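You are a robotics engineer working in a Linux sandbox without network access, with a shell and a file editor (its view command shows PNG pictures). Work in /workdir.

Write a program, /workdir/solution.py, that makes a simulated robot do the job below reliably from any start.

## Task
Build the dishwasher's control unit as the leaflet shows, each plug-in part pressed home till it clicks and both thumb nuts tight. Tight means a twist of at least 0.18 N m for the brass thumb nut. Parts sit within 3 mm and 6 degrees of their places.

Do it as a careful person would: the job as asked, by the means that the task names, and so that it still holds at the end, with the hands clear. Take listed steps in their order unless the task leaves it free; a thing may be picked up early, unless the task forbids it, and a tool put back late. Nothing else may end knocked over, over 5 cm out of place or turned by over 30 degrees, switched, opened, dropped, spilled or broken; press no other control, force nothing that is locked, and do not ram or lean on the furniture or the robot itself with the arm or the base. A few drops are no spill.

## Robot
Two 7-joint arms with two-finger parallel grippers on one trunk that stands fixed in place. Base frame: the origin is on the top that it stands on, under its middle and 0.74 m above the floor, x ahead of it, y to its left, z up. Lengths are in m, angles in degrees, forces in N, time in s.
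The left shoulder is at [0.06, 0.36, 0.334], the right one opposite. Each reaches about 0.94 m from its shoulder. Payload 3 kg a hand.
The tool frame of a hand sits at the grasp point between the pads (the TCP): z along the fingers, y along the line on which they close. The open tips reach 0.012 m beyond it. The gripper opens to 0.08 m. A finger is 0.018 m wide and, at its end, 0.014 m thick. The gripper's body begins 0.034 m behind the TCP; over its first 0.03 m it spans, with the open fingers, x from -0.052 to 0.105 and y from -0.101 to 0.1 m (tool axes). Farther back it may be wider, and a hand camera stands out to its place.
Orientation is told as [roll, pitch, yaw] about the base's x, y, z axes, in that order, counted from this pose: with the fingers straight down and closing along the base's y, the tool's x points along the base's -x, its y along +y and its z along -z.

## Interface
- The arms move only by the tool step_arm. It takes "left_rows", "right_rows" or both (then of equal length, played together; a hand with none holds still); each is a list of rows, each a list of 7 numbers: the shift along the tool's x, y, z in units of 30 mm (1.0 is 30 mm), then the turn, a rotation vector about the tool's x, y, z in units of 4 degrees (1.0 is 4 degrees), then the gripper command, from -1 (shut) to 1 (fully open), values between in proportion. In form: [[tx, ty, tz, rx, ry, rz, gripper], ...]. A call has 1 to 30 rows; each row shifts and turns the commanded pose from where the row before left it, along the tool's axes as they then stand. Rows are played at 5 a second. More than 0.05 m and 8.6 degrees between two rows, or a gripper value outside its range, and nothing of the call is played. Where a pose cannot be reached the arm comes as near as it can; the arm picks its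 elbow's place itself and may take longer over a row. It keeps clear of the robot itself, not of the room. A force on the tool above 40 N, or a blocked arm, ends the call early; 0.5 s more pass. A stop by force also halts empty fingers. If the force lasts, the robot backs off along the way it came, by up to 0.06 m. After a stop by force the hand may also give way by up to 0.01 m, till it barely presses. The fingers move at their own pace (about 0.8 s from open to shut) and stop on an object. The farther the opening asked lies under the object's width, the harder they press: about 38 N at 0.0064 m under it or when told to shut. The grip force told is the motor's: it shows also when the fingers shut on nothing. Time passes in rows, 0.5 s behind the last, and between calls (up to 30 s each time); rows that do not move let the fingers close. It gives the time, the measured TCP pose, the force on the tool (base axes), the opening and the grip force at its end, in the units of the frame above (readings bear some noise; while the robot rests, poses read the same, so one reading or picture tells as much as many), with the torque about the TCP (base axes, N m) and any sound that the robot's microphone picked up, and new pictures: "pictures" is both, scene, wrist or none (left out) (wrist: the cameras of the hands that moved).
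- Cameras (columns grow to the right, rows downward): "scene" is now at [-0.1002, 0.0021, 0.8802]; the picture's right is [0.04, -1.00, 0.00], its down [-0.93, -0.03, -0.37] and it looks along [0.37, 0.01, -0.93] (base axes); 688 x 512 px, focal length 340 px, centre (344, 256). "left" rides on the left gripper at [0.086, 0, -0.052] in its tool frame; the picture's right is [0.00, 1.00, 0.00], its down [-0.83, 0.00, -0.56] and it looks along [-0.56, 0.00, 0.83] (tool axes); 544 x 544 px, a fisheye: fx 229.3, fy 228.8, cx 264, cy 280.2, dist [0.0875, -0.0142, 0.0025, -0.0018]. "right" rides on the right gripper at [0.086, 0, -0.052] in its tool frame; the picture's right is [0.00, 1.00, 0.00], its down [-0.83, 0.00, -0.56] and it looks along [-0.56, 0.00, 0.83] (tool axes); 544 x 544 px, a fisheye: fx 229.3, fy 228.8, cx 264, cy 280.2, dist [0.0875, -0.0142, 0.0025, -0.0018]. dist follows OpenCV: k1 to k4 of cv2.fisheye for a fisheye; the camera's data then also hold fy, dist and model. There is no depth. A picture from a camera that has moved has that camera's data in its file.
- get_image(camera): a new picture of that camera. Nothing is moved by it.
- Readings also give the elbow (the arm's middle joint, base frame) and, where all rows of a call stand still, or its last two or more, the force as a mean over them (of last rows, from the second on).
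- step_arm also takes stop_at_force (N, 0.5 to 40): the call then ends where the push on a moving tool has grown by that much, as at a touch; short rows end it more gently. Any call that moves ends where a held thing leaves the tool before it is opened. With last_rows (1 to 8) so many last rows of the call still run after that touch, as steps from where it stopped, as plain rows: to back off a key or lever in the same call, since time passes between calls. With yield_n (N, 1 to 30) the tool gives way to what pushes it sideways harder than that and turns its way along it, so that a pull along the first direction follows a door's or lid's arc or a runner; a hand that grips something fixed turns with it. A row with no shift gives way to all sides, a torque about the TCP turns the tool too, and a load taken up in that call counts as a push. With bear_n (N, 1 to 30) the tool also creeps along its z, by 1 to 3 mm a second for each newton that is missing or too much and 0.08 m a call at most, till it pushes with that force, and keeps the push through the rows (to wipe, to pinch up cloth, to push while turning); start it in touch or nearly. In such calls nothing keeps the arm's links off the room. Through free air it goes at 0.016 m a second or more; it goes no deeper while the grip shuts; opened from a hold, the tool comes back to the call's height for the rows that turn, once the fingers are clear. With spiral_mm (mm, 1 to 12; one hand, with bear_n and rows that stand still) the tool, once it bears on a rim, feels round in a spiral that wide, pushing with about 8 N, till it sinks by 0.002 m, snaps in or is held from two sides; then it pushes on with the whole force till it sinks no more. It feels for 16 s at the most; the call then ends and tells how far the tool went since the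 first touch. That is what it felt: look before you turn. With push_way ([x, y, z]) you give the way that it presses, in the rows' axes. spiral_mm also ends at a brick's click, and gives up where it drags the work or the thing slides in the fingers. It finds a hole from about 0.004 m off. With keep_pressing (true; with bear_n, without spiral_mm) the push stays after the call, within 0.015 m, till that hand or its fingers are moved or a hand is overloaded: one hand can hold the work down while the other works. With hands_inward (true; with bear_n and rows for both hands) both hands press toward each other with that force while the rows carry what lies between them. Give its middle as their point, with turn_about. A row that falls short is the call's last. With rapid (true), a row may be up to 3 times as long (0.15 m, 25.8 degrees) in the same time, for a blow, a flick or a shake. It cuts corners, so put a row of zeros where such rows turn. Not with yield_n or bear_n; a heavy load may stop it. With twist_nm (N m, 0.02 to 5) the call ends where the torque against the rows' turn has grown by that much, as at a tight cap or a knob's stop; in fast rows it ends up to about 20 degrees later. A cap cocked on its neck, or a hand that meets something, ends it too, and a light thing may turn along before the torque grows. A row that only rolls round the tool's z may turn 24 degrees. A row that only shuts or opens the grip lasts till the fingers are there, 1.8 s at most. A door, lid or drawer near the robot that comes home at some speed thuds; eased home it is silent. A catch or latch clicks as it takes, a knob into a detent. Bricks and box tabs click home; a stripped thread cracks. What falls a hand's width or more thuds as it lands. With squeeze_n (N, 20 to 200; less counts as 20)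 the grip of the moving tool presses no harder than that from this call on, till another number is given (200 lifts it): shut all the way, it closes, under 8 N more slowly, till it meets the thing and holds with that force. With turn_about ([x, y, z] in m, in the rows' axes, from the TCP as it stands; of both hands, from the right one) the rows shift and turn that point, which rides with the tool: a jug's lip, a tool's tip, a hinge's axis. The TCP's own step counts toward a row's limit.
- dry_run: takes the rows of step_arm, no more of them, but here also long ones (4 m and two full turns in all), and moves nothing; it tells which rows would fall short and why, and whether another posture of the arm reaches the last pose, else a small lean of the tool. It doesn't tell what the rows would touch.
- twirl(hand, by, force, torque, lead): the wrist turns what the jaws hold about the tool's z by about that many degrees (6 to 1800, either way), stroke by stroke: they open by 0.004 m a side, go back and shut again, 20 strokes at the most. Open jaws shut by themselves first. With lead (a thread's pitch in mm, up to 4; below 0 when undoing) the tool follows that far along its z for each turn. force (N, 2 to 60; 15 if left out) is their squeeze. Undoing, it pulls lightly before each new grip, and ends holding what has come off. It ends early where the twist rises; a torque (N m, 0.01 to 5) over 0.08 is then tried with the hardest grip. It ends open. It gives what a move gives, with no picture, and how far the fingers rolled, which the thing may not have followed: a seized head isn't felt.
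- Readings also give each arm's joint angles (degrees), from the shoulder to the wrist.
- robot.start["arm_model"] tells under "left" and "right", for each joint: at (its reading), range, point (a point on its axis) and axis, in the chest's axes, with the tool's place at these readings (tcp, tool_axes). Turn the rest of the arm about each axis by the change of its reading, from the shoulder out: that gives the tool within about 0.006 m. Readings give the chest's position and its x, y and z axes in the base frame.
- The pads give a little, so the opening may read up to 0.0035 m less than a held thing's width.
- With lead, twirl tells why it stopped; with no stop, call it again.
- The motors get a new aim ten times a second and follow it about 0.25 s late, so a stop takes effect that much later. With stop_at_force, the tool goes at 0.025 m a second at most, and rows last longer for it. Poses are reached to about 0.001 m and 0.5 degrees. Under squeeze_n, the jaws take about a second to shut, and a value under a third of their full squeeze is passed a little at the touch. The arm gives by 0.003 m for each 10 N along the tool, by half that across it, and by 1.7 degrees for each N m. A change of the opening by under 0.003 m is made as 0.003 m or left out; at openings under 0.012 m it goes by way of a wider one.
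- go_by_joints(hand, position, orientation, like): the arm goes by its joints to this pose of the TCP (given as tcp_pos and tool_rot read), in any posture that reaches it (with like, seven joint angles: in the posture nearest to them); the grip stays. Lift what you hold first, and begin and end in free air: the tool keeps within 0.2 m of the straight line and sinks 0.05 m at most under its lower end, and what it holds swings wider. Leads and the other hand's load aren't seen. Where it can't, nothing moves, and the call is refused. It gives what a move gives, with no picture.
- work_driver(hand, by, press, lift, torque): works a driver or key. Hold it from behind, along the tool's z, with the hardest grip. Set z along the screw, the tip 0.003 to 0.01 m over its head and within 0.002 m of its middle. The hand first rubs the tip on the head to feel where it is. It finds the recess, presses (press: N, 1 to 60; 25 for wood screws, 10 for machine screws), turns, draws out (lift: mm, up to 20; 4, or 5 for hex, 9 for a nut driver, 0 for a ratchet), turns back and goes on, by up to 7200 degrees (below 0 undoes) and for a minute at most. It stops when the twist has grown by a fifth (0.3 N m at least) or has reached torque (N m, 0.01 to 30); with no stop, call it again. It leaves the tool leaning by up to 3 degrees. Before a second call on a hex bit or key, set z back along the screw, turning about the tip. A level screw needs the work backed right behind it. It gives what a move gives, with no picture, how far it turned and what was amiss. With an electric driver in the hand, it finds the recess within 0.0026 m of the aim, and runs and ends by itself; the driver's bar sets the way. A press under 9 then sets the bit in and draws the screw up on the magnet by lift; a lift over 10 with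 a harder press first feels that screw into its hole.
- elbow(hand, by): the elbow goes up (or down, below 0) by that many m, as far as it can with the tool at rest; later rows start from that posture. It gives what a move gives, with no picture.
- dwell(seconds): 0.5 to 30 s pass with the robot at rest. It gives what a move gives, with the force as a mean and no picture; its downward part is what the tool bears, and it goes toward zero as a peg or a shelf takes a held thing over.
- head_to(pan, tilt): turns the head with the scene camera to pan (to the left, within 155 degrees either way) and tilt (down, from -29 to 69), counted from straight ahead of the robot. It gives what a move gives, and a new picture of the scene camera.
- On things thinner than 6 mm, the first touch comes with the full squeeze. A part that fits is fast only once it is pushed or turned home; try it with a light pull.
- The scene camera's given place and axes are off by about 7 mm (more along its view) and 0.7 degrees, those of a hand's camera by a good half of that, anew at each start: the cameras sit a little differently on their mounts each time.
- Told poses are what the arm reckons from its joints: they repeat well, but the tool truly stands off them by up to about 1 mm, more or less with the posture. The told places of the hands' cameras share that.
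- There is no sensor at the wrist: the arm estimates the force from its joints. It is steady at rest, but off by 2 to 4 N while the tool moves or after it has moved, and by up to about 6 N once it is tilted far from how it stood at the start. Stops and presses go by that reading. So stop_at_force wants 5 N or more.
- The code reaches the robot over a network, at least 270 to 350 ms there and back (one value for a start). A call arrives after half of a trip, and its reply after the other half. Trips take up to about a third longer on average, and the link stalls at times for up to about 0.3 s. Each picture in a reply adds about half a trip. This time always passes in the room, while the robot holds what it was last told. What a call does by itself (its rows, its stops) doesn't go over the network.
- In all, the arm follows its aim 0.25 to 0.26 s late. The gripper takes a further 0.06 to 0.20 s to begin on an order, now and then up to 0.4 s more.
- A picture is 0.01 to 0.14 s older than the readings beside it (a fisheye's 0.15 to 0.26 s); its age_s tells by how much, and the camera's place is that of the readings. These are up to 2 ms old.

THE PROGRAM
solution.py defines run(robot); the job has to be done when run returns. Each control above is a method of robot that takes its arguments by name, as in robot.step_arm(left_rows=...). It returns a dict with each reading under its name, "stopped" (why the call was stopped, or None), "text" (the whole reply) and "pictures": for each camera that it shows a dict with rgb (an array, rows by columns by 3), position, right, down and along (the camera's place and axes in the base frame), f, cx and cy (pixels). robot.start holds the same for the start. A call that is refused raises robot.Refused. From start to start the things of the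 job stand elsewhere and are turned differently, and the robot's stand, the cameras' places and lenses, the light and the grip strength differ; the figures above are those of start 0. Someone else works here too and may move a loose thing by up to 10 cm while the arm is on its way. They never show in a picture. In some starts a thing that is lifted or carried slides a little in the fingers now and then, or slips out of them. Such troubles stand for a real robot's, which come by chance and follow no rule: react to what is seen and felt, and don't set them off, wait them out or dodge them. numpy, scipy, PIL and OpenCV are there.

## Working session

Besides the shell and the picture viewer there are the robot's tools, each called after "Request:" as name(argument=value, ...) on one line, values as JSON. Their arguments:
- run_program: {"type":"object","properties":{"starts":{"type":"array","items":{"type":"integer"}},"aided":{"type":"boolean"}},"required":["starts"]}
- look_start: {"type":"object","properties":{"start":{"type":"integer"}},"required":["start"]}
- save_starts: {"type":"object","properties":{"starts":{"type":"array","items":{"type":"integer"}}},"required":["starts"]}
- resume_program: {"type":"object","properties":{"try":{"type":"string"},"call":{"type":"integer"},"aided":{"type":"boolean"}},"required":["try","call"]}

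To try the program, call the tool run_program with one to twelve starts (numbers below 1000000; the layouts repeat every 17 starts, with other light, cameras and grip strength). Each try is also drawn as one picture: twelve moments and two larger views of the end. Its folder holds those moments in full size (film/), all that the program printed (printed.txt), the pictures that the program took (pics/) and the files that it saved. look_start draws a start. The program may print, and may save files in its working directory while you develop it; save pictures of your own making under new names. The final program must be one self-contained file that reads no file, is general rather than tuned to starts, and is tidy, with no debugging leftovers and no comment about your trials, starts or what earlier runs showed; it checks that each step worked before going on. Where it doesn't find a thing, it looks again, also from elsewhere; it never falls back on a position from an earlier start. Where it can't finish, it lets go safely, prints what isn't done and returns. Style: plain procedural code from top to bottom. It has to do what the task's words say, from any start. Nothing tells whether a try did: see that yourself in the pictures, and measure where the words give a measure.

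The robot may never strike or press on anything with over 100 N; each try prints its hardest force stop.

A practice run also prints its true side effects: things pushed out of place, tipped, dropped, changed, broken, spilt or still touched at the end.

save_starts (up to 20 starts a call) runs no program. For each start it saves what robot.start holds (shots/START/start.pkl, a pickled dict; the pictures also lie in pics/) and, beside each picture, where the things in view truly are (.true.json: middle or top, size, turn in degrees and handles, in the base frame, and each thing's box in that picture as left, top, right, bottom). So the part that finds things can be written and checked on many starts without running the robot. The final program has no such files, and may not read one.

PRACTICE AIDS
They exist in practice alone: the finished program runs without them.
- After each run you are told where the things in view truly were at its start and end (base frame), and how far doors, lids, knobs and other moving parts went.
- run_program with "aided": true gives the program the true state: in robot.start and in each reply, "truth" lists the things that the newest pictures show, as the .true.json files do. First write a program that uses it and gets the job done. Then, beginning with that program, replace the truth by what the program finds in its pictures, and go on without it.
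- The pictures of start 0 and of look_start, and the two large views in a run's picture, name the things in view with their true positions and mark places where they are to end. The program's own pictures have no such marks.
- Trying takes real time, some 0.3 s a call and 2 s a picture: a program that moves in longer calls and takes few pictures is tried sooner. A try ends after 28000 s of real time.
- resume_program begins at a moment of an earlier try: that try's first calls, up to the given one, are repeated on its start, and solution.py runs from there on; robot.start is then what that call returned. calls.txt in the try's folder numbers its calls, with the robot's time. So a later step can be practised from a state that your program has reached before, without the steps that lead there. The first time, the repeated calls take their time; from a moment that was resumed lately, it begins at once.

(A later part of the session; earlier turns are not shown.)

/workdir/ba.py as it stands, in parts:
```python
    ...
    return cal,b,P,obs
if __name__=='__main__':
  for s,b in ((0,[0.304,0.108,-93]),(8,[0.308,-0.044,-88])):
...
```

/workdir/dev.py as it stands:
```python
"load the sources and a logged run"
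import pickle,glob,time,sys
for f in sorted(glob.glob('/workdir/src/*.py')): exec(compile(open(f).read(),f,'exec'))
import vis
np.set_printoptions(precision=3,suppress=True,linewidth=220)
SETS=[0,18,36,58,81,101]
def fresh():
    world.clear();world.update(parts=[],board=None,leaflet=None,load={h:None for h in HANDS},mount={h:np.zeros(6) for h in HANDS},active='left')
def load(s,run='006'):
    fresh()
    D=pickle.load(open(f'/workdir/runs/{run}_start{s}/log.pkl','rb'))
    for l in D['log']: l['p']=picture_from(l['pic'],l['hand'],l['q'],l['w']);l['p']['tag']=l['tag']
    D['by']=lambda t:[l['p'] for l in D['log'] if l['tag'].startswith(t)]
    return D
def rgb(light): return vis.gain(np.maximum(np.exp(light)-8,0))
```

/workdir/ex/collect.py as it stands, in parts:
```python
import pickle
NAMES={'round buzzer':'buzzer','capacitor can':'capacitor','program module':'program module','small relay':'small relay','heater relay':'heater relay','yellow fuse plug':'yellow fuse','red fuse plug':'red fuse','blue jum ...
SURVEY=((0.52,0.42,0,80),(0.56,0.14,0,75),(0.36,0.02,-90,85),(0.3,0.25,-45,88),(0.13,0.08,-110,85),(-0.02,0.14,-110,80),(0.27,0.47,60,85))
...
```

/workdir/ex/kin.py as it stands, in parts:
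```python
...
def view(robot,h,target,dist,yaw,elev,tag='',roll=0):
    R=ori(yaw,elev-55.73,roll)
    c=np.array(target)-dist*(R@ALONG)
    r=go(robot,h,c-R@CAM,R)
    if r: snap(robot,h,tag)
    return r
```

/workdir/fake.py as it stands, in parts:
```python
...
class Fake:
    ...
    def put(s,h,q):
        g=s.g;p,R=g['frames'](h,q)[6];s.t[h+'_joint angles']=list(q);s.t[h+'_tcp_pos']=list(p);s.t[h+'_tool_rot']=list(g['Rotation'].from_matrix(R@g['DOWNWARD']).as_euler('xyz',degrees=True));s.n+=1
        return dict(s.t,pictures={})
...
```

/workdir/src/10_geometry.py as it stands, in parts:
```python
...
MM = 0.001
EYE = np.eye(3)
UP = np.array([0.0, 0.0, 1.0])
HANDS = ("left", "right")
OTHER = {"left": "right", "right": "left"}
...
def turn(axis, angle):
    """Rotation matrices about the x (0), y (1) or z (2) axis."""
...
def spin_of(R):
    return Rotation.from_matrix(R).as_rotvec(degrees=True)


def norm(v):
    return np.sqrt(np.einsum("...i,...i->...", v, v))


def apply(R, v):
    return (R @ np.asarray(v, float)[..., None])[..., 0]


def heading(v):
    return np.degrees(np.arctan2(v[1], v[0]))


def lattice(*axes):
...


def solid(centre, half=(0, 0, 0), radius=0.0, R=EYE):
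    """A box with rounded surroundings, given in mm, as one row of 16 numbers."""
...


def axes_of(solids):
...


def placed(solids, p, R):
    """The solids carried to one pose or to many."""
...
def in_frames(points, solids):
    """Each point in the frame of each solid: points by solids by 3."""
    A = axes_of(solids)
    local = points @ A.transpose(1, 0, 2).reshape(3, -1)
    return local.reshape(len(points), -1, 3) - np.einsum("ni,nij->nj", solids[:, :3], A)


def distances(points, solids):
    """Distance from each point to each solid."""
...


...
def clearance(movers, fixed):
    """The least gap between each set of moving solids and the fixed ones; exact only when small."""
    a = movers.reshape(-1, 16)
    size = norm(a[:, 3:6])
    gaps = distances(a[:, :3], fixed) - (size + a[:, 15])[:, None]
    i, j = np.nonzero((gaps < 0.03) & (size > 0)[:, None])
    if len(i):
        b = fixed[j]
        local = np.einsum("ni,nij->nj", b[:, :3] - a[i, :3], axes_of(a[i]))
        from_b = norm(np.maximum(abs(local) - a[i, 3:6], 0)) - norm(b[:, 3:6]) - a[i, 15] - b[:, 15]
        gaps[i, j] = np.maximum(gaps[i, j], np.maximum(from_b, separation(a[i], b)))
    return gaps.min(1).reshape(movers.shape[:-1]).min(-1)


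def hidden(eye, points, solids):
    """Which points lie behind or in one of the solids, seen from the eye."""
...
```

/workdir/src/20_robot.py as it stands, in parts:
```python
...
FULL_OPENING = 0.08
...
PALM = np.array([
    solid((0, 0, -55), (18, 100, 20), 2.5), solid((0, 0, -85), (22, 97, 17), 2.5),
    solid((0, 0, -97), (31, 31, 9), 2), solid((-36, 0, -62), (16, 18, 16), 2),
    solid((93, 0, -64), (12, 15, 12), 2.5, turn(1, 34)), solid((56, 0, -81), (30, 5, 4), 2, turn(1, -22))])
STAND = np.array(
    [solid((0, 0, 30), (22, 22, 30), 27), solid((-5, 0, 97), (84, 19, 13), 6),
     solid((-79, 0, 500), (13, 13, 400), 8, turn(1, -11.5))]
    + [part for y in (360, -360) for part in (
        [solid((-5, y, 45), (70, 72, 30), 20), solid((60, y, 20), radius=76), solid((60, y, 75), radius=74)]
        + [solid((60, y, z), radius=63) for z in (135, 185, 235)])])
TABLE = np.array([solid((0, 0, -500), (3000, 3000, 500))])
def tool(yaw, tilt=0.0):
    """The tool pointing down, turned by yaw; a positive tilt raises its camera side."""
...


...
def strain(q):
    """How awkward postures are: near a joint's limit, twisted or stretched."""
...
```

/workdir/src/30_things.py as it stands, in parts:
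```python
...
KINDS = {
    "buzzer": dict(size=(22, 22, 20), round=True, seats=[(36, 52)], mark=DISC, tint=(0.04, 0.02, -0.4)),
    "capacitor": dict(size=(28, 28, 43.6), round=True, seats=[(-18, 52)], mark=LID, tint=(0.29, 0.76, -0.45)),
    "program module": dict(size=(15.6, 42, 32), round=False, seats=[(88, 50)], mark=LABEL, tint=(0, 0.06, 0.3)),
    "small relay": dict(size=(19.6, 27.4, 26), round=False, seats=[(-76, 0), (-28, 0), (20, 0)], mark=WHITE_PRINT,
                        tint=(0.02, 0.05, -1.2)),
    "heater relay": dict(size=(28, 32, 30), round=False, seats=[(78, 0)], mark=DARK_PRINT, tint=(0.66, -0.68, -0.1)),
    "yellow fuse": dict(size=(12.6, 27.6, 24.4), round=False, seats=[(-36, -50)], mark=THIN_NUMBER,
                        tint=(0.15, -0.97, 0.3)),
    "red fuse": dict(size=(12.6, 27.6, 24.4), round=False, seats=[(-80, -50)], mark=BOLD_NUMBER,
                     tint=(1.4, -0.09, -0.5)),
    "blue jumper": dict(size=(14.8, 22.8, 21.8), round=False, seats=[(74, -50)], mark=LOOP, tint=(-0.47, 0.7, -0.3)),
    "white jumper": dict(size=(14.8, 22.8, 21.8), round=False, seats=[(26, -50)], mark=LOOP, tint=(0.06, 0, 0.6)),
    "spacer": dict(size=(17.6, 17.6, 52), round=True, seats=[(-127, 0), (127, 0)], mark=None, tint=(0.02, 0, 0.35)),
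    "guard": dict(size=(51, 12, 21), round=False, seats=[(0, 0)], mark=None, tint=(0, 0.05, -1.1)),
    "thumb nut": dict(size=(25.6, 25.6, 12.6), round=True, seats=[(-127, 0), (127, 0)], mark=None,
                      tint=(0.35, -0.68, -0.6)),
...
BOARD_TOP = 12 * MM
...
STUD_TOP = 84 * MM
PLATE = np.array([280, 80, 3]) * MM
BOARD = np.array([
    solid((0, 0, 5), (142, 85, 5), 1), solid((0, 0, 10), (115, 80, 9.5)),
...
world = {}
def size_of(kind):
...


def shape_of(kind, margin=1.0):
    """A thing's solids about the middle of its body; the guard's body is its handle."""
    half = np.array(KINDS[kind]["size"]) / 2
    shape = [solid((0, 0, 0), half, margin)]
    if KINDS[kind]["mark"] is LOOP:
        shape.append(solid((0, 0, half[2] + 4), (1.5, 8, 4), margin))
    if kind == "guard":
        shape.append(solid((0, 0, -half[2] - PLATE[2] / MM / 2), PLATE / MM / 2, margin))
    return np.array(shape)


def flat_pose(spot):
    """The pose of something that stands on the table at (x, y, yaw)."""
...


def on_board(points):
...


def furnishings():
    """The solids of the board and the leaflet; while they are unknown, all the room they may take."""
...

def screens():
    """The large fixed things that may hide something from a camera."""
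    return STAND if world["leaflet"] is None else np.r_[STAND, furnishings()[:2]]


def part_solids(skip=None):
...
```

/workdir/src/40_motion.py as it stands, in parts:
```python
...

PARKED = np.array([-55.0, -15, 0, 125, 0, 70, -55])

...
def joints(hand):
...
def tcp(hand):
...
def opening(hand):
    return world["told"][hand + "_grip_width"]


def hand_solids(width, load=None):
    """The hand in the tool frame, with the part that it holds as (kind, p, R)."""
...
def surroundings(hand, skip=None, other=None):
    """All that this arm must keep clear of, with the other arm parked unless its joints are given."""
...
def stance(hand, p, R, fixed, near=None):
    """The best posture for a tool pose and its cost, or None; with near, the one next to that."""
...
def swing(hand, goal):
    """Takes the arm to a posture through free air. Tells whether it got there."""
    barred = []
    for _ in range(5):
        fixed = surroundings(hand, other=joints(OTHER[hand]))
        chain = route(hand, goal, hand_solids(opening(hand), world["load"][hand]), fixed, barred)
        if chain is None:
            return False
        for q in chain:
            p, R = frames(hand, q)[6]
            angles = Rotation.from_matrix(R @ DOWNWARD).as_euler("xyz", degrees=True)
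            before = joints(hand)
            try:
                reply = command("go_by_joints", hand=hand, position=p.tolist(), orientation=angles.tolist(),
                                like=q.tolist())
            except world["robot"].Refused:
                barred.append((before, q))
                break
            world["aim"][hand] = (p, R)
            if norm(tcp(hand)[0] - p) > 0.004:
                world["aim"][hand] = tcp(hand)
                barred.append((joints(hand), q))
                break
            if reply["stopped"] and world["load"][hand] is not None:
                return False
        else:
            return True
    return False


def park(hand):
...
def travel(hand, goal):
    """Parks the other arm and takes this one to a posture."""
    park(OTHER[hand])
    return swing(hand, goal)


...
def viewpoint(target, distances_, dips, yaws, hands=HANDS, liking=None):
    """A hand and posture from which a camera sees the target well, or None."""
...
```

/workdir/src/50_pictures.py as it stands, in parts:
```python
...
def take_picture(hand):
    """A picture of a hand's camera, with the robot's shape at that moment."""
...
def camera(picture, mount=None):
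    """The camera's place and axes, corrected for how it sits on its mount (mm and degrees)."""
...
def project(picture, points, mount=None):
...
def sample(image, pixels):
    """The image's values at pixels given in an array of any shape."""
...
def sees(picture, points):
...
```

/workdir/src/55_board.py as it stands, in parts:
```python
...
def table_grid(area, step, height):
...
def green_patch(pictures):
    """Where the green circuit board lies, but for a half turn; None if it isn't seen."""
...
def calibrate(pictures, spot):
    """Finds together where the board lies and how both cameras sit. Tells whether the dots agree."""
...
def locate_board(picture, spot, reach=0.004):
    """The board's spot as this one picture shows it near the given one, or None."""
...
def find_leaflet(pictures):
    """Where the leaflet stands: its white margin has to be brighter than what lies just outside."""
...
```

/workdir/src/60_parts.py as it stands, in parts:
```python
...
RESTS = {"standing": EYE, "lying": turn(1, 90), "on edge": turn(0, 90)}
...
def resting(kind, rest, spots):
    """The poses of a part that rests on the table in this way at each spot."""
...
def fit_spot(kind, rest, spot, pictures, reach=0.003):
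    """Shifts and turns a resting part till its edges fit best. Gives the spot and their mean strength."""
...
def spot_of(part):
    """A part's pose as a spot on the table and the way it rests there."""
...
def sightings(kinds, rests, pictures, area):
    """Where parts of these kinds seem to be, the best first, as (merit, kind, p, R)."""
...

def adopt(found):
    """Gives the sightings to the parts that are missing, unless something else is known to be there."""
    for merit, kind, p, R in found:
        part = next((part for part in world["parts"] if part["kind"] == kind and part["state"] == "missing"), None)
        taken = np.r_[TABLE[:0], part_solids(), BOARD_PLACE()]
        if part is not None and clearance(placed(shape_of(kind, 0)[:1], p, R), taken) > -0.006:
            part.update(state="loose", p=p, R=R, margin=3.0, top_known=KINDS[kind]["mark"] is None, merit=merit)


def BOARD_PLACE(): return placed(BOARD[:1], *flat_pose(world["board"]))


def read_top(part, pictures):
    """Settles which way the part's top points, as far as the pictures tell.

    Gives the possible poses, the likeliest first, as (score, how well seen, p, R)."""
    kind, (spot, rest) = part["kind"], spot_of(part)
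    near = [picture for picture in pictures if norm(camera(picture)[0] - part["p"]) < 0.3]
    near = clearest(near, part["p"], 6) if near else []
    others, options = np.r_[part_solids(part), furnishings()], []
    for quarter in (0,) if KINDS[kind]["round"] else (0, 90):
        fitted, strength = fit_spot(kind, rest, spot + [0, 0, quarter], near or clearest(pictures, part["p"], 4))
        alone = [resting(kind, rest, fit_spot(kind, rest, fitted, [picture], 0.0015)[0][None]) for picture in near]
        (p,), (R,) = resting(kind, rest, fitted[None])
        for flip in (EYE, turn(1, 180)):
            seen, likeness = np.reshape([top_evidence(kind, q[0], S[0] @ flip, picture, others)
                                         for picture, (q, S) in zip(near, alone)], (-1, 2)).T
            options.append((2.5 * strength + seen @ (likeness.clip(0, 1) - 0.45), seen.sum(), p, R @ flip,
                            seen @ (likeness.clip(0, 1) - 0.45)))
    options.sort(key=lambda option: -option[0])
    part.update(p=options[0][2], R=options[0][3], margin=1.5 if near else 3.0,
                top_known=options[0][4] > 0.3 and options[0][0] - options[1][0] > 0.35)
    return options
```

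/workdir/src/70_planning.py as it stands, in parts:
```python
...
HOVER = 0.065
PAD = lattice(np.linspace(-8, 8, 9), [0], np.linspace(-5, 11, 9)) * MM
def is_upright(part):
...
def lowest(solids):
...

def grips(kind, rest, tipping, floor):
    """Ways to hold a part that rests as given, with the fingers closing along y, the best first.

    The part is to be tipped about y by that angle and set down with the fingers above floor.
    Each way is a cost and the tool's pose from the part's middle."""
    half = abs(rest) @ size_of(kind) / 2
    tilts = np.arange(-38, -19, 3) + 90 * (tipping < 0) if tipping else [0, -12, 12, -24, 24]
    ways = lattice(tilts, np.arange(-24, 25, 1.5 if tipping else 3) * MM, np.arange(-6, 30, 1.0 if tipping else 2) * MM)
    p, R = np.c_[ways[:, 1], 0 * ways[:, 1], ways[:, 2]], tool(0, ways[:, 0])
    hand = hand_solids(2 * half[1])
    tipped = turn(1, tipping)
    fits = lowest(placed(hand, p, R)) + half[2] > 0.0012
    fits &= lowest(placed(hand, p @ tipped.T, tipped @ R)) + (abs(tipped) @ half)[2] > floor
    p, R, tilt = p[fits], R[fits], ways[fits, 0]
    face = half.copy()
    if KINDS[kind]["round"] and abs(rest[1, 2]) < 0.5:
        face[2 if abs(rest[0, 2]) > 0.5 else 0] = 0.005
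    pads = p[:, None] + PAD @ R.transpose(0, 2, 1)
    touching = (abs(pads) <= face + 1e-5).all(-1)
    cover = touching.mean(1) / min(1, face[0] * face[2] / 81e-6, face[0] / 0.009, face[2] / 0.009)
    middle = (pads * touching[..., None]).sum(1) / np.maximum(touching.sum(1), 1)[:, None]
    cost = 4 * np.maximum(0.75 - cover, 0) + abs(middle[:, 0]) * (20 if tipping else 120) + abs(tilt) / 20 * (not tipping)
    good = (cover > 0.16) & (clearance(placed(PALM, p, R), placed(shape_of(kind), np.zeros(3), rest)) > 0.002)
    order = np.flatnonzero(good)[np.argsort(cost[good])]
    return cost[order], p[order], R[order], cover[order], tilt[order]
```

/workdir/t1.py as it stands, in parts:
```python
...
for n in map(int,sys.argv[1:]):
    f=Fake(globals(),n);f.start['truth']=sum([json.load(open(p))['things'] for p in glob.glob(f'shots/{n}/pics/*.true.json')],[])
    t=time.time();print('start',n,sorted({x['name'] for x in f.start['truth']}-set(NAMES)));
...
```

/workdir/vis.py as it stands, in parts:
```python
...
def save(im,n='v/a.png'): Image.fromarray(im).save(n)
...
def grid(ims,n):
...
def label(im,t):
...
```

```bash
cd /workdir && python3 - <<'E'
s=open('src/30_things.py').read()
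s=s.replace('''    shape = [solid((0, 0, 0), half, margin)]
''','''    shape = [solid((0, 0, 0), half, margin)]
    if KINDS[kind]["round"]:
        shape = [solid((0, 0, 0), half * [1, 0.38, 1], margin, turn(2, yaw)) for yaw in (0, 45, 90, 135)]
''')
s=s.replace('''def screens():''','''def seat_pose(kind, seat):
    """Where the middle of a fitted part belongs, and the board's rotation."""
    level = LEVELS.get(kind, BOARD_TOP) + size_of(kind)[2] / 2
    return on_board([seat[0] * MM, seat[1] * MM, level]), turn(2, world["board"][2])


def screens():''')
s=s.replace("BOARD = np.array([",'''LEVELS = {"guard": 67 * MM, "thumb nut": 67 * MM}
BOARD = np.array([''')
open('src/30_things.py','w').write(s)

s=open('src/40_motion.py').read()
s=s.replace('''        fixed = surroundings(hand, other=joints(OTHER[hand]))
''','''        fixed = surroundings(hand, other=joints(OTHER[hand]))
        fixed[0, 2] += 0.04
''')
s=s.replace('''PARKED = np''','''PARKED = np''')
open('src/40_motion.py','w').write(s)

s=open('src/60_parts.py').read()
s=s.replace('''        taken = np.r_[TABLE[:0], part_solids(), BOARD_PLACE()]
        if part is not None and clearance(placed(shape_of(kind, 0)[:1], p, R), taken) > -0.006:
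            part.update(state="loose", p=p, R=R, margin=3.0, top_known=KINDS[kind]["mark"] is None, merit=merit)


def BOARD_PLACE(): return placed(BOARD[:1], *flat_pose(world["board"]))
''','''        if part is not None and clearance(placed(shape_of(kind, 0), p, R), np.r_[part_solids(), furnishings()]) > -0.007:
            part.update(state="loose", p=p, R=R, margin=3.0, top_known=KINDS[kind]["mark"] is None, since=since)
''').replace("def adopt(found):","def adopt(found, since):")
s=s.replace('''            options.append((2.5 * strength + seen @ (likeness.clip(0, 1) - 0.45), seen.sum(), p, R @ flip,
                            seen @ (likeness.clip(0, 1) - 0.45)))
    options.sort(key=lambda option: -option[0])
    part.update(p=options[0][2], R=options[0][3], margin=1.5 if near else 3.0,
                top_known=options[0][4] > 0.3 and options[0][0] - options[1][0] > 0.35)
''','''            marked = seen @ (likeness.clip(0, 1) - 0.5)
            options.append(dict(score=2.5 * strength + marked, marked=marked, seen=seen.sum(), p=p, R=R @ flip))
    best, second = options[:] = sorted(options, key=lambda option: -option["score"])[:2] if False else options[:2]
''').replace('''    best, second = options[:] = sorted(options, key=lambda option: -option["score"])[:2] if False else options[:2]
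''','''    options.sort(key=lambda option: -option["score"])
    best, second = options[:2]
    part.update(p=best["p"], R=best["R"], top_known=best["marked"] > 0.3 and best["score"] - second["score"] > 0.35)
''').replace('''    Gives the possible poses, the likeliest first, as (score, how well seen, p, R)."""''','''    Gives the possible poses, the likeliest first."""''')
open('src/60_parts.py','w').write(s)
E
cat > src/65_looking.py <<'E'
# ---------------------------------------------------------------- looking round and keeping track

# For the left camera, mirrored for the right: the place looked at (x, y), the yaw and the dip of the view.
SURVEY = ((0.52, 0.42, 0, 80), (0.56, 0.14, 0, 75), (0.36, 0.02, -90, 85), (0.3, 0.25, -45, 88),
          (0.13, 0.08, -110, 85), (-0.02, 0.14, -110, 80), (0.27, 0.47, 60, 85))
# Distance, dip and yaw of the views of the board that show how a camera sits.
BOARD_VIEWS = ((0.26, 85, -45), (0.19, 62, -130), (0.19, 62, -45), (0.19, 62, 40), (0.2, 88, 0))
SIDE = {"left": 1, "right": -1}
NEARBY_YAWS = np.array([0, -15, 15, -30, 30])
ALL_YAWS = np.arange(0, 360, 30)
AS_DELIVERED = {kind: ["standing"] if kind in ("buzzer", "heater relay", "spacer", "guard", "thumb nut") else ["lying"]
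                for kind in KINDS}


def any_rest(kind):
    return ["standing"] if kind == "guard" else list(RESTS)[:2 if KINDS[kind]["round"] else 3]


def loose_parts():
    return [part for part in world["parts"] if part["state"] == "loose"]


def pictures_since(number):
    return [picture for picture in world["pictures"] if picture["number"] >= number]


def loads():
    """The solids of what the hands hold."""
    held = [hand_solids(0, load)[len(PALM) + 6:] for load in world["load"].values() if load]
    hands = [hand for hand in HANDS if world["load"][hand]]
    return np.concatenate([placed(shape, *tcp(hand)) for shape, hand in zip(held, hands)] + [TABLE[:0]])


def in_plain_sight(part, picture):
    corners = part["p"] + (lattice(*[[-0.4, 0.4]] * 3) * size_of(part["kind"])) @ part["R"].T
    others = np.r_[part_solids(part), furnishings(), loads()]
    return sees(picture, corners).all() and not hidden(camera(picture)[0], corners, others).any()


def look(hand):
    """Takes a picture, and marks the parts as missing that it should show but doesn't."""
    picture = take_picture(hand)
    picture["number"] = world["taken"]
    world.update(taken=world["taken"] + 1, pictures=world["pictures"][-29:] + [picture])
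    for part in loose_parts():
        if norm(camera(picture)[0] - part["p"]) < 0.33 and in_plain_sight(part, picture):
            spot, rest = spot_of(part)
            if fit_spot(part["kind"], rest, spot, [picture])[1] < 0.8:
                part["state"] = "missing"
    return picture


def look_at(target, ranges, dips, yaws, hands=HANDS):
    """Takes a camera to where it sees the target, and gives its picture; None if there is no such place."""
    for hand in sorted(hands, key=lambda hand: world["load"][hand] is not None)[:0] + [None]:
        pass
    for hand, q in viewpoint(target, ranges, dips, yaws, hands)[:8]:
        if travel(hand, q):
            return look(hand)
    return None


def survey(shift=0.0):
    """Pictures of the whole table from above."""
    first = world["taken"]
    for hand in sorted(HANDS, key=lambda hand: hand != world["active"]):
        for x, y, yaw, dip in SURVEY:
            look_at(np.array([x + shift, SIDE[hand] * (y + shift), 0]), (0.4, 0.43, 0.46), (dip, dip - 10),
                    SIDE[hand] * (yaw + NEARBY_YAWS), (hand,))
    return pictures_since(first)


def look_around(centre, distance, hands=HANDS):
    """Pictures of one place from above and from three sides."""
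    first = world["taken"]
    for yaw in (-100, 0, 100):
        look_at(centre * [1, 1, 0], (distance, distance + 0.05), (72, 85, 60), yaw + 1.5 * NEARBY_YAWS, hands)
    return pictures_since(first)


def set_board(spot):
    """Notes where the board lies, and with it the parts on it."""
    (p0, R0), (p1, R1) = flat_pose(world["board"]), flat_pose(spot)
    for part in world["parts"]:
        if part["state"] == "fitted":
            part.update(p=p1 + R1 @ R0.T @ (part["p"] - p0), R=R1 @ R0.T @ part["R"])
    world["board"] = spot


def find_board_again(hands=HANDS):
    for distance in (0.28, 0.36):
        pictures = look_around(on_board([0, 0, 0]), distance, hands)
        patch = green_patch(pictures) if pictures else None
        if patch is not None:
            patch[2] = world["board"][2] + (patch[2] - world["board"][2] + 90) % 180 - 90
        for start in [world["board"]] + ([] if patch is None else [patch, patch + [0, 0, 180]]):
            for picture in pictures:
                spot = locate_board(picture, start, 0.012)
                if spot is not None:
                    set_board(spot)
                    return True
    return False


def take_stock():
    """Finds the leaflet, the board and the parts, and how the cameras sit. Tells whether it can go on."""
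    for shift in (0, 0.04, -0.04):
        first = world["taken"]
        world["leaflet"] = None
        pictures = survey(shift)
        leaflet = find_leaflet(pictures)
        world.update(leaflet=leaflet, board=np.zeros(3))
        board = None if leaflet is None else green_patch(pictures)
        if board is None:
            continue
        world["board"] = board
        for hand in sorted(HANDS, key=lambda hand: hand != world["active"]):
            for distance, dip, yaw in BOARD_VIEWS:
                look_at(on_board([0, 0, BOARD_TOP]), distance + np.array([0, 0.03, 0.06]),
                        (dip, dip + (10 if dip < 80 else -10)), SIDE[hand] * (yaw + NEARBY_YAWS), (hand,))
        if calibrate(pictures_since(first)[len(pictures):], board):
            world["leaflet"] = None
            again = find_leaflet(pictures)
            world["leaflet"] = leaflet if again is None else again
            adopt(sightings(KINDS, AS_DELIVERED.get, pictures_since(first), WORK_AREA), first)
            return True
    return False


def find_missing():
    """Looks for the parts that are missing: round where they were, then on the whole table."""
    def missing():
        return [part for part in world["parts"] if part["state"] == "missing"]

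    for distance in (0.24, 0.3):
        for part in missing():
            if part["state"] == "missing" and "p" in part:
                first = world["taken"]
                pictures = look_around(part["p"], distance)
                area = [(x - 0.6 * distance - 0.03, x + 0.6 * distance + 0.03) for x in part["p"][:2]]
                if pictures:
                    adopt(sightings({part["kind"] for part in missing()}, any_rest, pictures, area), first)
    for shift in (0.03, -0.03):
        if missing():
            first = world["taken"]
            adopt(sightings({part["kind"] for part in missing()}, any_rest, survey(shift), WORK_AREA), first)
    return not missing()


def inspect(part):
    """Looks at a part from more sides till it is clear which way its top points."""
    viewed = []
    for _ in range(5):
        options = read_top(part, pictures_since(part["since"]))
        if part["top_known"] or part["state"] != "loose":
            break
        picture = None
        for option in sorted(options, key=lambda option: option["seen"] > 0.8):
            top = option["R"][:, 2]
            if picture is None and top[2] > -0.7 and not any(top @ way > 0.7 for way in viewed):
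                viewed.append(top)
                dips, yaws = ((65, 80), ALL_YAWS) if top[2] > 0.7 else ((42, 52, 62), heading(-top) + 1.5 * NEARBY_YAWS)
                picture = look_at(part["p"], (0.14, 0.17, 0.21), dips, yaws)
        if picture is None or part["state"] != "loose":
            break
    part["top_known"] = True


E
python3 - <<'E'
s=open('/workdir/src/65_looking.py').read()
s=s.replace('''    for hand in sorted(hands, key=lambda hand: world["load"][hand] is not None)[:0] + [None]:
        pass
''','')
s=s.replace('''    held = [hand_solids(0, load)[len(PALM) + 6:] for load in world["load"].values() if load]
    hands = [hand for hand in HANDS if world["load"][hand]]
    return np.concatenate([placed(shape, *tcp(hand)) for shape, hand in zip(held, hands)] + [TABLE[:0]])
''','''    held = [placed(placed(shape_of(load[0]), *load[1:]), *tcp(hand)) for hand, load in world["load"].items() if load]
    return np.concatenate(held + [TABLE[:0]])
''')
open('/workdir/src/65_looking.py','w').write(s)
s=open('/workdir/src/40_motion.py').read()
s=s.replace('''    park(OTHER[hand])
    return swing''','''    world["active"] = hand
    park(OTHER[hand])
    return swing''')
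open('/workdir/src/40_motion.py','w').write(s)
s=open('/workdir/src/70_planning.py').read()
a=s.index("def grips")
s=s[:a]+'''def grips(kind, rest, tipping, straight):
    """Ways to hold a part that rests as given, with the fingers closing along y, the best first.

    The part is to be tipped about y by that angle before it is set down.
    Gives their costs and the tool's poses from the part's middle."""
    half = abs(rest) @ size_of(kind) / 2
    upright_round = KINDS[kind]["round"] and abs(rest[2, 2]) > 0.7
    if tipping:
        ways = lattice(np.array([-35, -32, -29]) + 90 * (tipping < 0), np.arange(-18, 19, 1.5), np.arange(-6, 30))
    else:
        ways = lattice([0] if straight else [0, -12, 12, -24, 24, 40], [0] if upright_round else np.arange(-12, 13, 3),
                       np.arange(-6, 32, 1.5))
    p, R = np.c_[ways[:, 1], 0 * ways[:, 1], ways[:, 2]] * MM, tool(0, ways[:, 0])
    hand, tipped = hand_solids(2 * half[1]), turn(1, tipping)
    over_table = np.minimum(lowest(placed(hand, p, R)) + half[2],
                            lowest(placed(hand, p @ tipped.T, tipped @ R)) + (abs(tipped) @ half)[2])
    face = half.copy()
    if KINDS[kind]["round"] and abs(rest[1, 2]) < 0.7:
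        face[0 if upright_round else 2] = 0.005
    pads = p[:, None] + PAD @ R.transpose(0, 2, 1)
    touching = (abs(pads) <= face + 1e-5).all(-1)
    cover = touching.mean(1) / np.minimum(face[::2] / 0.009, 1).prod()
    middle = (pads * touching[..., None]).sum(1) / np.maximum(touching.sum(1), 1)[:, None]
    cost = 4 * np.maximum(0.8 - cover, 0) + 300 * np.maximum(0.003 - over_table, 0)
    cost += 20 * abs(p[:, 0]) if tipping else 80 * abs(p[:, 0]) + 80 * abs(middle[:, 0]) + abs(ways[:, 0]) / 16
    cost += 3 * (half[2] - p[:, 2])
    good = np.flatnonzero((cover > 0.25) & (over_table > 0.0012))
    good = good[clearance(placed(PALM, p[good], R[good]), placed(shape_of(kind), np.zeros(3), rest)) > 0.003]
    good = good[np.argsort(cost[good])][:12 if tipping else 260]
    return cost[good], p[good], R[good]


def crowding(shape, p, R, fixed, wanted):
    """The cost of the hand's standing at each pose, for how near it comes to things."""
    near = fixed[1:][distances(p[::len(p) // 50 + 1], fixed[1:]).min(0) < 0.2]
    gaps = np.concatenate([clearance(placed(shape, p[i:i + 500], R[i:i + 500]), near) for i in range(0, len(p), 500)])
    return 3 * np.maximum(1 - gaps / wanted, 0) ** 2 + 1000 * (gaps < 0)


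def way_in(hand, p, R, shape, fixed, rise, upward=False):
    """How the tool gets straight down to a pose: the cost, and the posture to start from; or None."""
    low = None if any(hand == h and norm(p - q) < 0.012 and norm(spin_of(R.T @ S)) < 14 for h, q, S in world["barred"]) \\
        else stance(hand, p, R, fixed)
    slants = [UP] if upward else [UP, -R[:, 2], UP - R[:, 0], UP + R[:, 0], UP + p * [1, 1, 0] / norm(p[:2]) * 0]
    for extra, way in enumerate(slants if low else []):
        line = p + np.linspace(0, rise, 9)[:, None] * way / max(way[2], 0.5)
        gaps = clearance(placed(shape, line, R), fixed[1:])
        if gaps.min() > 0 and gaps[-1] > 0.008:
            high = stance(hand, line[-1], R, fixed, low[0])
            if high and abs(high[0] - low[0]).max() < 32:
                return (low[1] + strain(high[0])) / 3 + 0.3 * extra, high[0]
    return None


def transfers(part, tipping, goals, final):
    """Plans for moving a part to one of the goals, the best first.

    goals(rest) gives rows of x, y, z, yaw and cost for the part as it rests in the grip's frame."""
    kind, plans = part["kind"], []
    if KINDS[kind]["round"] and abs(part["R"][2, 2]) > 0.7:
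        classes = [(turn(0, 180 * (part["R"][2, 2] < 0)), np.arange(0, 360, 15))]
    else:
        yaws = heading(part["R"][:, abs(part["R"][2]).argmin()]) + np.arange(0, 360, 90)
        classes = [(turn(2, -yaw) @ part["R"], np.array([yaw])) for yaw in yaws]
    for rest, yaws in classes:
        width, ending = (abs(rest) @ size_of(kind))[1], turn(1, tipping) @ rest
        if tipping and not is_upright(dict(part, R=ending)) and not (part["R"][2, 2] < -0.7 and abs(ending[2, 0]) > 0.7 - KINDS[kind]["round"]):
            continue
        costs, offsets, tilts = grips(kind, rest, tipping, final and (KINDS[kind]["round"] or kind == "guard"))
        if not len(costs):
            continue
        targets = goals(ending)
        grip, yaw = lattice(np.arange(len(costs)), np.arange(len(yaws))).T
        p, R = part["p"] + apply(turn(2, yaws[yaw]), offsets[grip]), turn(2, yaws[yaw]) @ tilts[grip]
        frames_ = turn(2, targets[:, 3]) @ turn(1, tipping)
        for hand in HANDS:
            fixed = surroundings(hand, skip=part)
            gaps = np.minimum(width + np.array([0.016, 0.008]), FULL_OPENING)
            taking = np.array([crowding(hand_solids(gap), p, R, fixed, 0.008) for gap in gaps]) + [[0], [0.8]]
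            letting_go = hand_solids(width + (0.004 if final else 0.01))
            leaving = {}
            if final:
                for i in range(len(costs)):
                    leaving[i] = None
                all_p = (targets[:, :3] + np.einsum("tij,gj->gti", frames_, offsets)).reshape(-1, 3)
                all_R = (frames_ @ tilts[:, None]).reshape(-1, 3, 3)
                room = crowding(letting_go, all_p, all_R, fixed, 0.004).reshape(len(costs), -1) + targets[:, 4]
            rough = costs[grip] + taking.min(0) + (room.min(1)[grip] if final else 0)
            bound, endings = np.inf, {}
            for i in np.argsort(rough)[:50]:
                if rough[i] > min(bound, 100):
                    break
                gap = gaps[taking[:, i].argmin()]
                down = way_in(hand, p[i], R[i], hand_solids(gap), fixed, HOVER)
                if down is None:
                    continue
                if grip[i] not in endings:
                    q, S = targets[:, :3] + frames_ @ offsets[grip[i]], frames_ @ tilts[grip[i]]
                    cost = room[grip[i]] if final else crowding(letting_go, q, S, fixed, 0.02) + targets[:, 4]
                    ways = [(j, way_in(hand, q[j], S[j], letting_go, fixed, rise_for(kind, final), True))
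                            for j in np.argsort(cost)[:24] if cost[j] < 100]
                    endings[grip[i]] = [(cost[j] + way[0], j, way[1]) for j, way in ways if way]
                for cost, j, q in endings[grip[i]]:
                    total = costs[grip[i]] + taking[:, i].min() + down[0] + cost + abs(q - down[1]).max() / 250
                    total += 0.3 * (hand != world["active"])
                    bound = min(bound, total - (0.3 if final else 1.5))
                    plans.append(dict(
                        cost=total, hand=hand, width=width, gap=gap, final=final, grasp=(p[i], R[i]), before=down[1],
                        load=(kind, -tilts[grip[i]].T @ offsets[grip[i]], tilts[grip[i]].T @ rest), after=q,
                        goal=(targets[j, :3], turn(2, targets[j, 3]) @ ending)))
    return sorted(plans, key=lambda plan: plan["cost"])


def rise_for(kind, final):
    """How far above its goal a part is brought before it is lowered."""
    on_stud = final and kind in ("spacer", "guard", "thumb nut")
    return STUD_TOP + 0.022 - LEVELS.get(kind, BOARD_TOP) if on_stud else HOVER


def plan_fitting(part, seat):
    kind = part["kind"]
    p, _ = seat_pose(kind, seat)

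    def goals(rest):
        yaws = np.arange(0, 360, 15) if KINDS[kind]["round"] else np.array([0, 180]) - heading(rest[:, 0])
        return np.array([[*p, world["board"][2] + yaw, 0] for yaw in yaws])

    return next(iter(transfers(part, 0, goals, True)), None) if is_upright(part) else None


def free_spots(part):
    """Places between the things on the table with room for a part, each with its cost."""
    corners = on_board(lattice([-0.14, 0.14], [-0.085, 0.085], [0]))
    known = np.r_[corners, [[0, 0, 0]], [other["home"] for other in world["parts"] if "home" in other]]
    hull = cv2.convexHull(known[:, :2].astype(np.float32))
    spots = np.r_[[part["p"] * [1, 1, 0]], table_grid(WORK_AREA, 0.025, 0).reshape(-1, 3)]
    spots = spots[[cv2.pointPolygonTest(hull, (float(x), float(y)), True) > -0.005 for x, y, _ in spots]]
    room = distances(spots + 0.01 * UP, np.r_[STAND, furnishings(), part_solids(part)]).min(1)
    spots, room = spots[room > 0.038], room[room > 0.038]
    cost = 2 * norm(spots - part["p"]) + 2 * norm(spots - corners.mean(0)) + 25 * np.maximum(0.075 - room, 0)
    cost += 15 * np.maximum(0.16 - distances(spots + 0.05 * UP, STAND).min(1), 0)
    order = np.argsort(cost)[:150]
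    return spots[order], cost[order]


def plan_staging(part, seat, depth):
    """A plan that sets the part down where it can be fitted from, in at most depth such moves."""
    spots, costs = free_spots(part)

    def goals(rest):
        i, yaw = lattice(np.arange(len(spots)), ALL_YAWS).T
        return np.c_[spots[i, :2], np.full(len(i), resting(part["kind"], rest, spots[:1])[0][0, 2]), yaw, costs[i]]

    for tippings in ([0],) if is_upright(part) else ([90, -90], [0])[:depth]:
        plans = sorted((plan for tipping in tippings for plan in transfers(part, tipping, goals, False)),
                       key=lambda plan: plan["cost"])
        for plan in plans[:40:5]:
            was = part["p"], part["R"]
            part["p"], part["R"] = plan["goal"]
            onward = plan_fitting(part, seat) if is_upright(part) else depth > 1 and plan_staging(part, seat, depth - 1)
            part["p"], part["R"] = was
            if onward:
                return plan
    return None


def plan_move(part, seat):
    return plan_fitting(part, seat) or plan_staging(part, seat, 2) or plan_staging(part, seat, 3)


'''
s=s.replace("UP - R[:, 0], UP + R[:, 0], UP + p * [1, 1, 0] / norm(p[:2]) * 0]","UP - R[:, 0] * [1, 1, 0], UP + R[:, 0] * [1, 1, 0]]")
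s=s.replace('''            leaving = {}
            if final:
                for i in range(len(costs)):
                    leaving[i] = None
''','''            if final:
''')
open('/workdir/src/70_planning.py','w').write(s)
s=open('/workdir/src/60_parts.py').read()
s=s.replace('''since=since)
''','''since=since)
            part.setdefault("home", p)
''')
open('/workdir/src/60_parts.py','w').write(s)
E
cat > t5.py <<'E'
"plan the whole job offline on the layouts"
exec(open('dev.py').read())
import json
NAMES={'round buzzer':'buzzer','capacitor can':'capacitor','program module':'program module','small relay':'small relay','heater relay':'heater relay','yellow fuse plug':'yellow fuse','red fuse plug':'red fuse','blue jumper':'blue jumper','white jumper':'white jumper','spacer post':'spacer','splash guard':'guard','brass thumb nut':'thumb nut'}
LEAF={0:.08,1:-.02,2:.03,3:-.02,4:.08,5:.08,6:0,7:-.02,8:-.02,9:.08,10:-.02,11:-.02,12:-.02,13:-.01,14:-.08,15:-.02}
from fake import Fake
def setup(n):
    fresh();f=Fake(globals(),n);T=[]
    for x in sum([json.load(open(p))['things'] for p in glob.glob(f'shots/{n}/pics/*.true.json')],[]):
        if not any(x['centre']==y['centre'] for y in T): T.append(x)
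    world.update(robot=f,told=dict(f.start),grip={h:1.0 for h in HANDS},barred=[],leaflet=np.array([.519,LEAF[n],0] if n<16 else [.381,.067,45]))
    for h in HANDS: world['told'].update(f.put(h,PARKED))
    world['aim']={h:tcp(h) for h in HANDS}
    for x in T:
        c=np.array(x['centre'])
        if 'board' in x['name']: world['board']=np.r_[c[:2],x['yaw']]
        elif x['name'] in NAMES:
            k=NAMES[x['name']];rest=turn(1,90 if 'jumper' in k else -90) if x['tilt']>45 else EYE
            (p,),(R,)=resting(k,rest,np.array([[*c[:2],x['yaw']]]))
            if 'jumper' in k: p=p-R[:,2]*.0045
            world['parts'].append(dict(kind=k,p=p,R=R,margin=1.5,state='loose',home=p))
if __name__=='__main__':
  for n in map(int,sys.argv[1:]):
    setup(n);t=time.time();out=[]
    for k in KINDS:
        for seat in KINDS[k]['seats']:
            pt=next((p for p in loose_parts() if p['kind']==k),None)
            if pt is None:
                p,R=seat_pose(k,seat);world['parts'].append(dict(kind=k,p=p,R=R,margin=.3,state='fitted'));continue
            txt=k[:3]+':'
            for _ in range(5):
                pl=plan_move(pt,seat)
                if pl is None: txt+='FAIL';pt['p'],pt['R']=seat_pose(k,seat);break
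                h=pl['hand'];ok=travel(h,pl['before']);pt['state']='held';world['load'][h]=pl['load'];world['told'][h+'_grip_width']=pl['width']
                world['robot'].t[h+'_grip_width']=pl['width']
                ok2=swing(h,pl['after']);world['load'][h]=None;pt['state']='loose'
                txt+='%s%s%.1f%s%s '%(h[0],'F' if pl['final'] else 'T' if abs((pl['goal'][1].T@UP)@(pt['R'].T@UP))<.5 else 'M',pl['cost'],'' if ok else '!a','' if ok2 else '!b')
                pt['p'],pt['R']=pl['goal']
                if pl['final']: break
            pt.update(state='fitted',margin=.3);out.append(txt.strip())
    print(n,round(time.time()-t),'s',' | '.join(out),flush=True)
E
python3 t5.py 0
```

```text
Traceback (most recent call last):
  File "/workdir/t5.py", line 32, in <module>
    pl=plan_move(pt,seat)
  File "/workdir/src/70_planning.py", line 179, in plan_move
    return plan_fitting(part, seat) or plan_staging(part, seat, 2) or plan_staging(part, seat, 3)
                                       ~~~~~~~~~~~~^^^^^^^^^^^^^^^
  File "/workdir/src/70_planning.py", line 166, in plan_staging
    plans = sorted((plan for tipping in tippings for plan in transfers(part, tipping, goals, False)),
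  File "/workdir/src/70_planning.py", line 166, in <genexpr>
    plans = sorted((plan for tipping in tippings for plan in transfers(part, tipping, goals, False)),
                                                             ~~~~~~~~~^^^^^^^^^^^^^^^^^^^^^^^^^^^^^
  File "/workdir/src/70_planning.py", line 83, in transfers
    costs, offsets, tilts = grips(kind, rest, tipping, final and (KINDS[kind]["round"] or kind == "guard"))
                            ~~~~~^^^^^^^^^^^^^^^^^^^^^^^^^^^^^^^^^^^^^^^^^^^^^^^^^^^^^^^^^^^^^^^^^^^^^^^^^^
  File "/workdir/src/70_planning.py", line 42, in grips
    good = good[clearance(placed(PALM, p[good], R[good]), placed(shape_of(kind), np.zeros(3), rest)) > 0.003]
                          ~~~~~~^^^^^^^^^^^^^^^^^^^^^^^^
  File "/workdir/src/10_geometry.py", line 74, in placed
    out[..., 6:15] = (R @ axes_of(solids)).reshape(R.shape[:-3] + (-1, 9))
                     ~~~~~~~~~~~~~~~~~~~~~~~~~~~~~^^^^^^^^^^^^^^^^^^^^^^^^
ValueError: cannot reshape array of size 0 into shape (0,newaxis,9)
```

```bash
cd /workdir && python3 - <<'E'
s=open('src/10_geometry.py').read()
s=s.replace("(R @ axes_of(solids)).reshape(R.shape[:-3] + (-1, 9))","(R @ axes_of(solids)).reshape(R.shape[:-3] + (len(solids), 9))")
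s=s.replace("local.reshape(len(points), -1, 3)","local.reshape(len(points), len(solids), 3)")
s=s.replace("return gaps.min(1).reshape(","return gaps.min(1, initial=1.0).reshape(")
open('src/10_geometry.py','w').write(s)
s=open('src/70_planning.py').read()
s=s.replace('''        if tipping and not is_upright(dict(part, R=ending)) and not (part["R"][2, 2] < -0.7 and abs(ending[2, 0]) > 0.7 - KINDS[kind]["round"]):
            continue''','''        onto_side = rest[2, 2] < -0.7 and abs(ending[2, 0]) > 0.7
        if tipping and not (is_upright(dict(part, R=ending)) or onto_side):
            continue''')
open('src/70_planning.py','w').write(s)
E
timeout 550 python3 t5.py 0
```

```text
0 442 s buz:lF1.8 | cap:rT2.4 lF0.7 | pro:lT3.9 rF2.3 | sma:FAIL | sma:rM3.6 lT4.4 rF6.1 | sma:lT3.6 rF1.0 | hea:rF2.6 | yel:lM6.1!a lM1.2 rT9.3 rF2.9 | red:rM1.9 rT6.3!a rF2.9 | blu:lT4.1 lF1.5 | whi:lM1.4 lT3.7 rF1.5 | spa:FAIL | spa:lF0.7 | gua:rF0.6 | thu:lF7.7
```

```bash
cd /workdir
cat > t4.py <<'E'
exec(open('dev.py').read())
CAL=pickle.load(open('cal.pkl','rb'));ims=[]
EX=np.array([solid((-84,52,31),(24,10,20)),solid((-84,52,28),(16,21,16)),solid((-127,0,42),(3,3,42)),solid((-127,0,7),(12,12,5))])
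cands=[]
for s in SETS:
    D=load(s);world.update(CAL[s]);c=on_board([-.095,.035,.03]);Rb=turn(2,world['board'][2])
    for l in D['log']:
        p=l['p'];w=(camera(p)[0]-c)@Rb
        if sees(p,on_board([[-.095,.035,.03],[-.084,.06,.05],[-.127,0,.02],[-.06,.04,.01]])).all() and norm(w)<.24: cands.append((s,l,w))
for want in ([0,0,1],[-1,0,.8],[1,0,.8],[0,-1,.8],[0,1,.8],[-1,-1,1]):
    want=np.array(want)/norm(np.array(want,float));s,l,w=max(cands,key=lambda c:c[2]@want/norm(c[2])-norm(c[2]))
    world.update(CAL[s]);p=l['p'];eye=camera(p)[0];c=on_board([-.095,.03,.035]);d=(c-eye)/norm(c-eye);u=np.cross(d,[.01,0,1]);u/=norm(u);v=np.cross(d,u);N=600;sc=.125/N
    g=c+(lattice(np.arange(N)-N/2,np.arange(N)-N/2)*sc)@np.array([v,u]);im=rgb(sample(p['light'],project(p,g.reshape(N,N,3)))).copy()
    def px(X): X=X-eye;X=X*(norm(c-eye)/(X@d))[:,None]+eye-c;return (np.c_[X@u,X@v]/sc+N/2).round().astype(np.int32)
    for b in placed(EX,*flat_pose(world['board'])):
        for a in range(3):
            for i in(-1,1):
                for j in(-1,1):
                    X=np.array([np.roll([t,i,j],a) for t in(-1,1)]);cv2.polylines(im,[px(b[:3]+(X*b[3:6])@axes_of(b).T)],False,(255,0,255),1)
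    ims.append(vis.label(im,(w*1e3).round()))
vis.save(vis.grid(ims,3))
E
python3 t4.py
```

```text
(no output)
```

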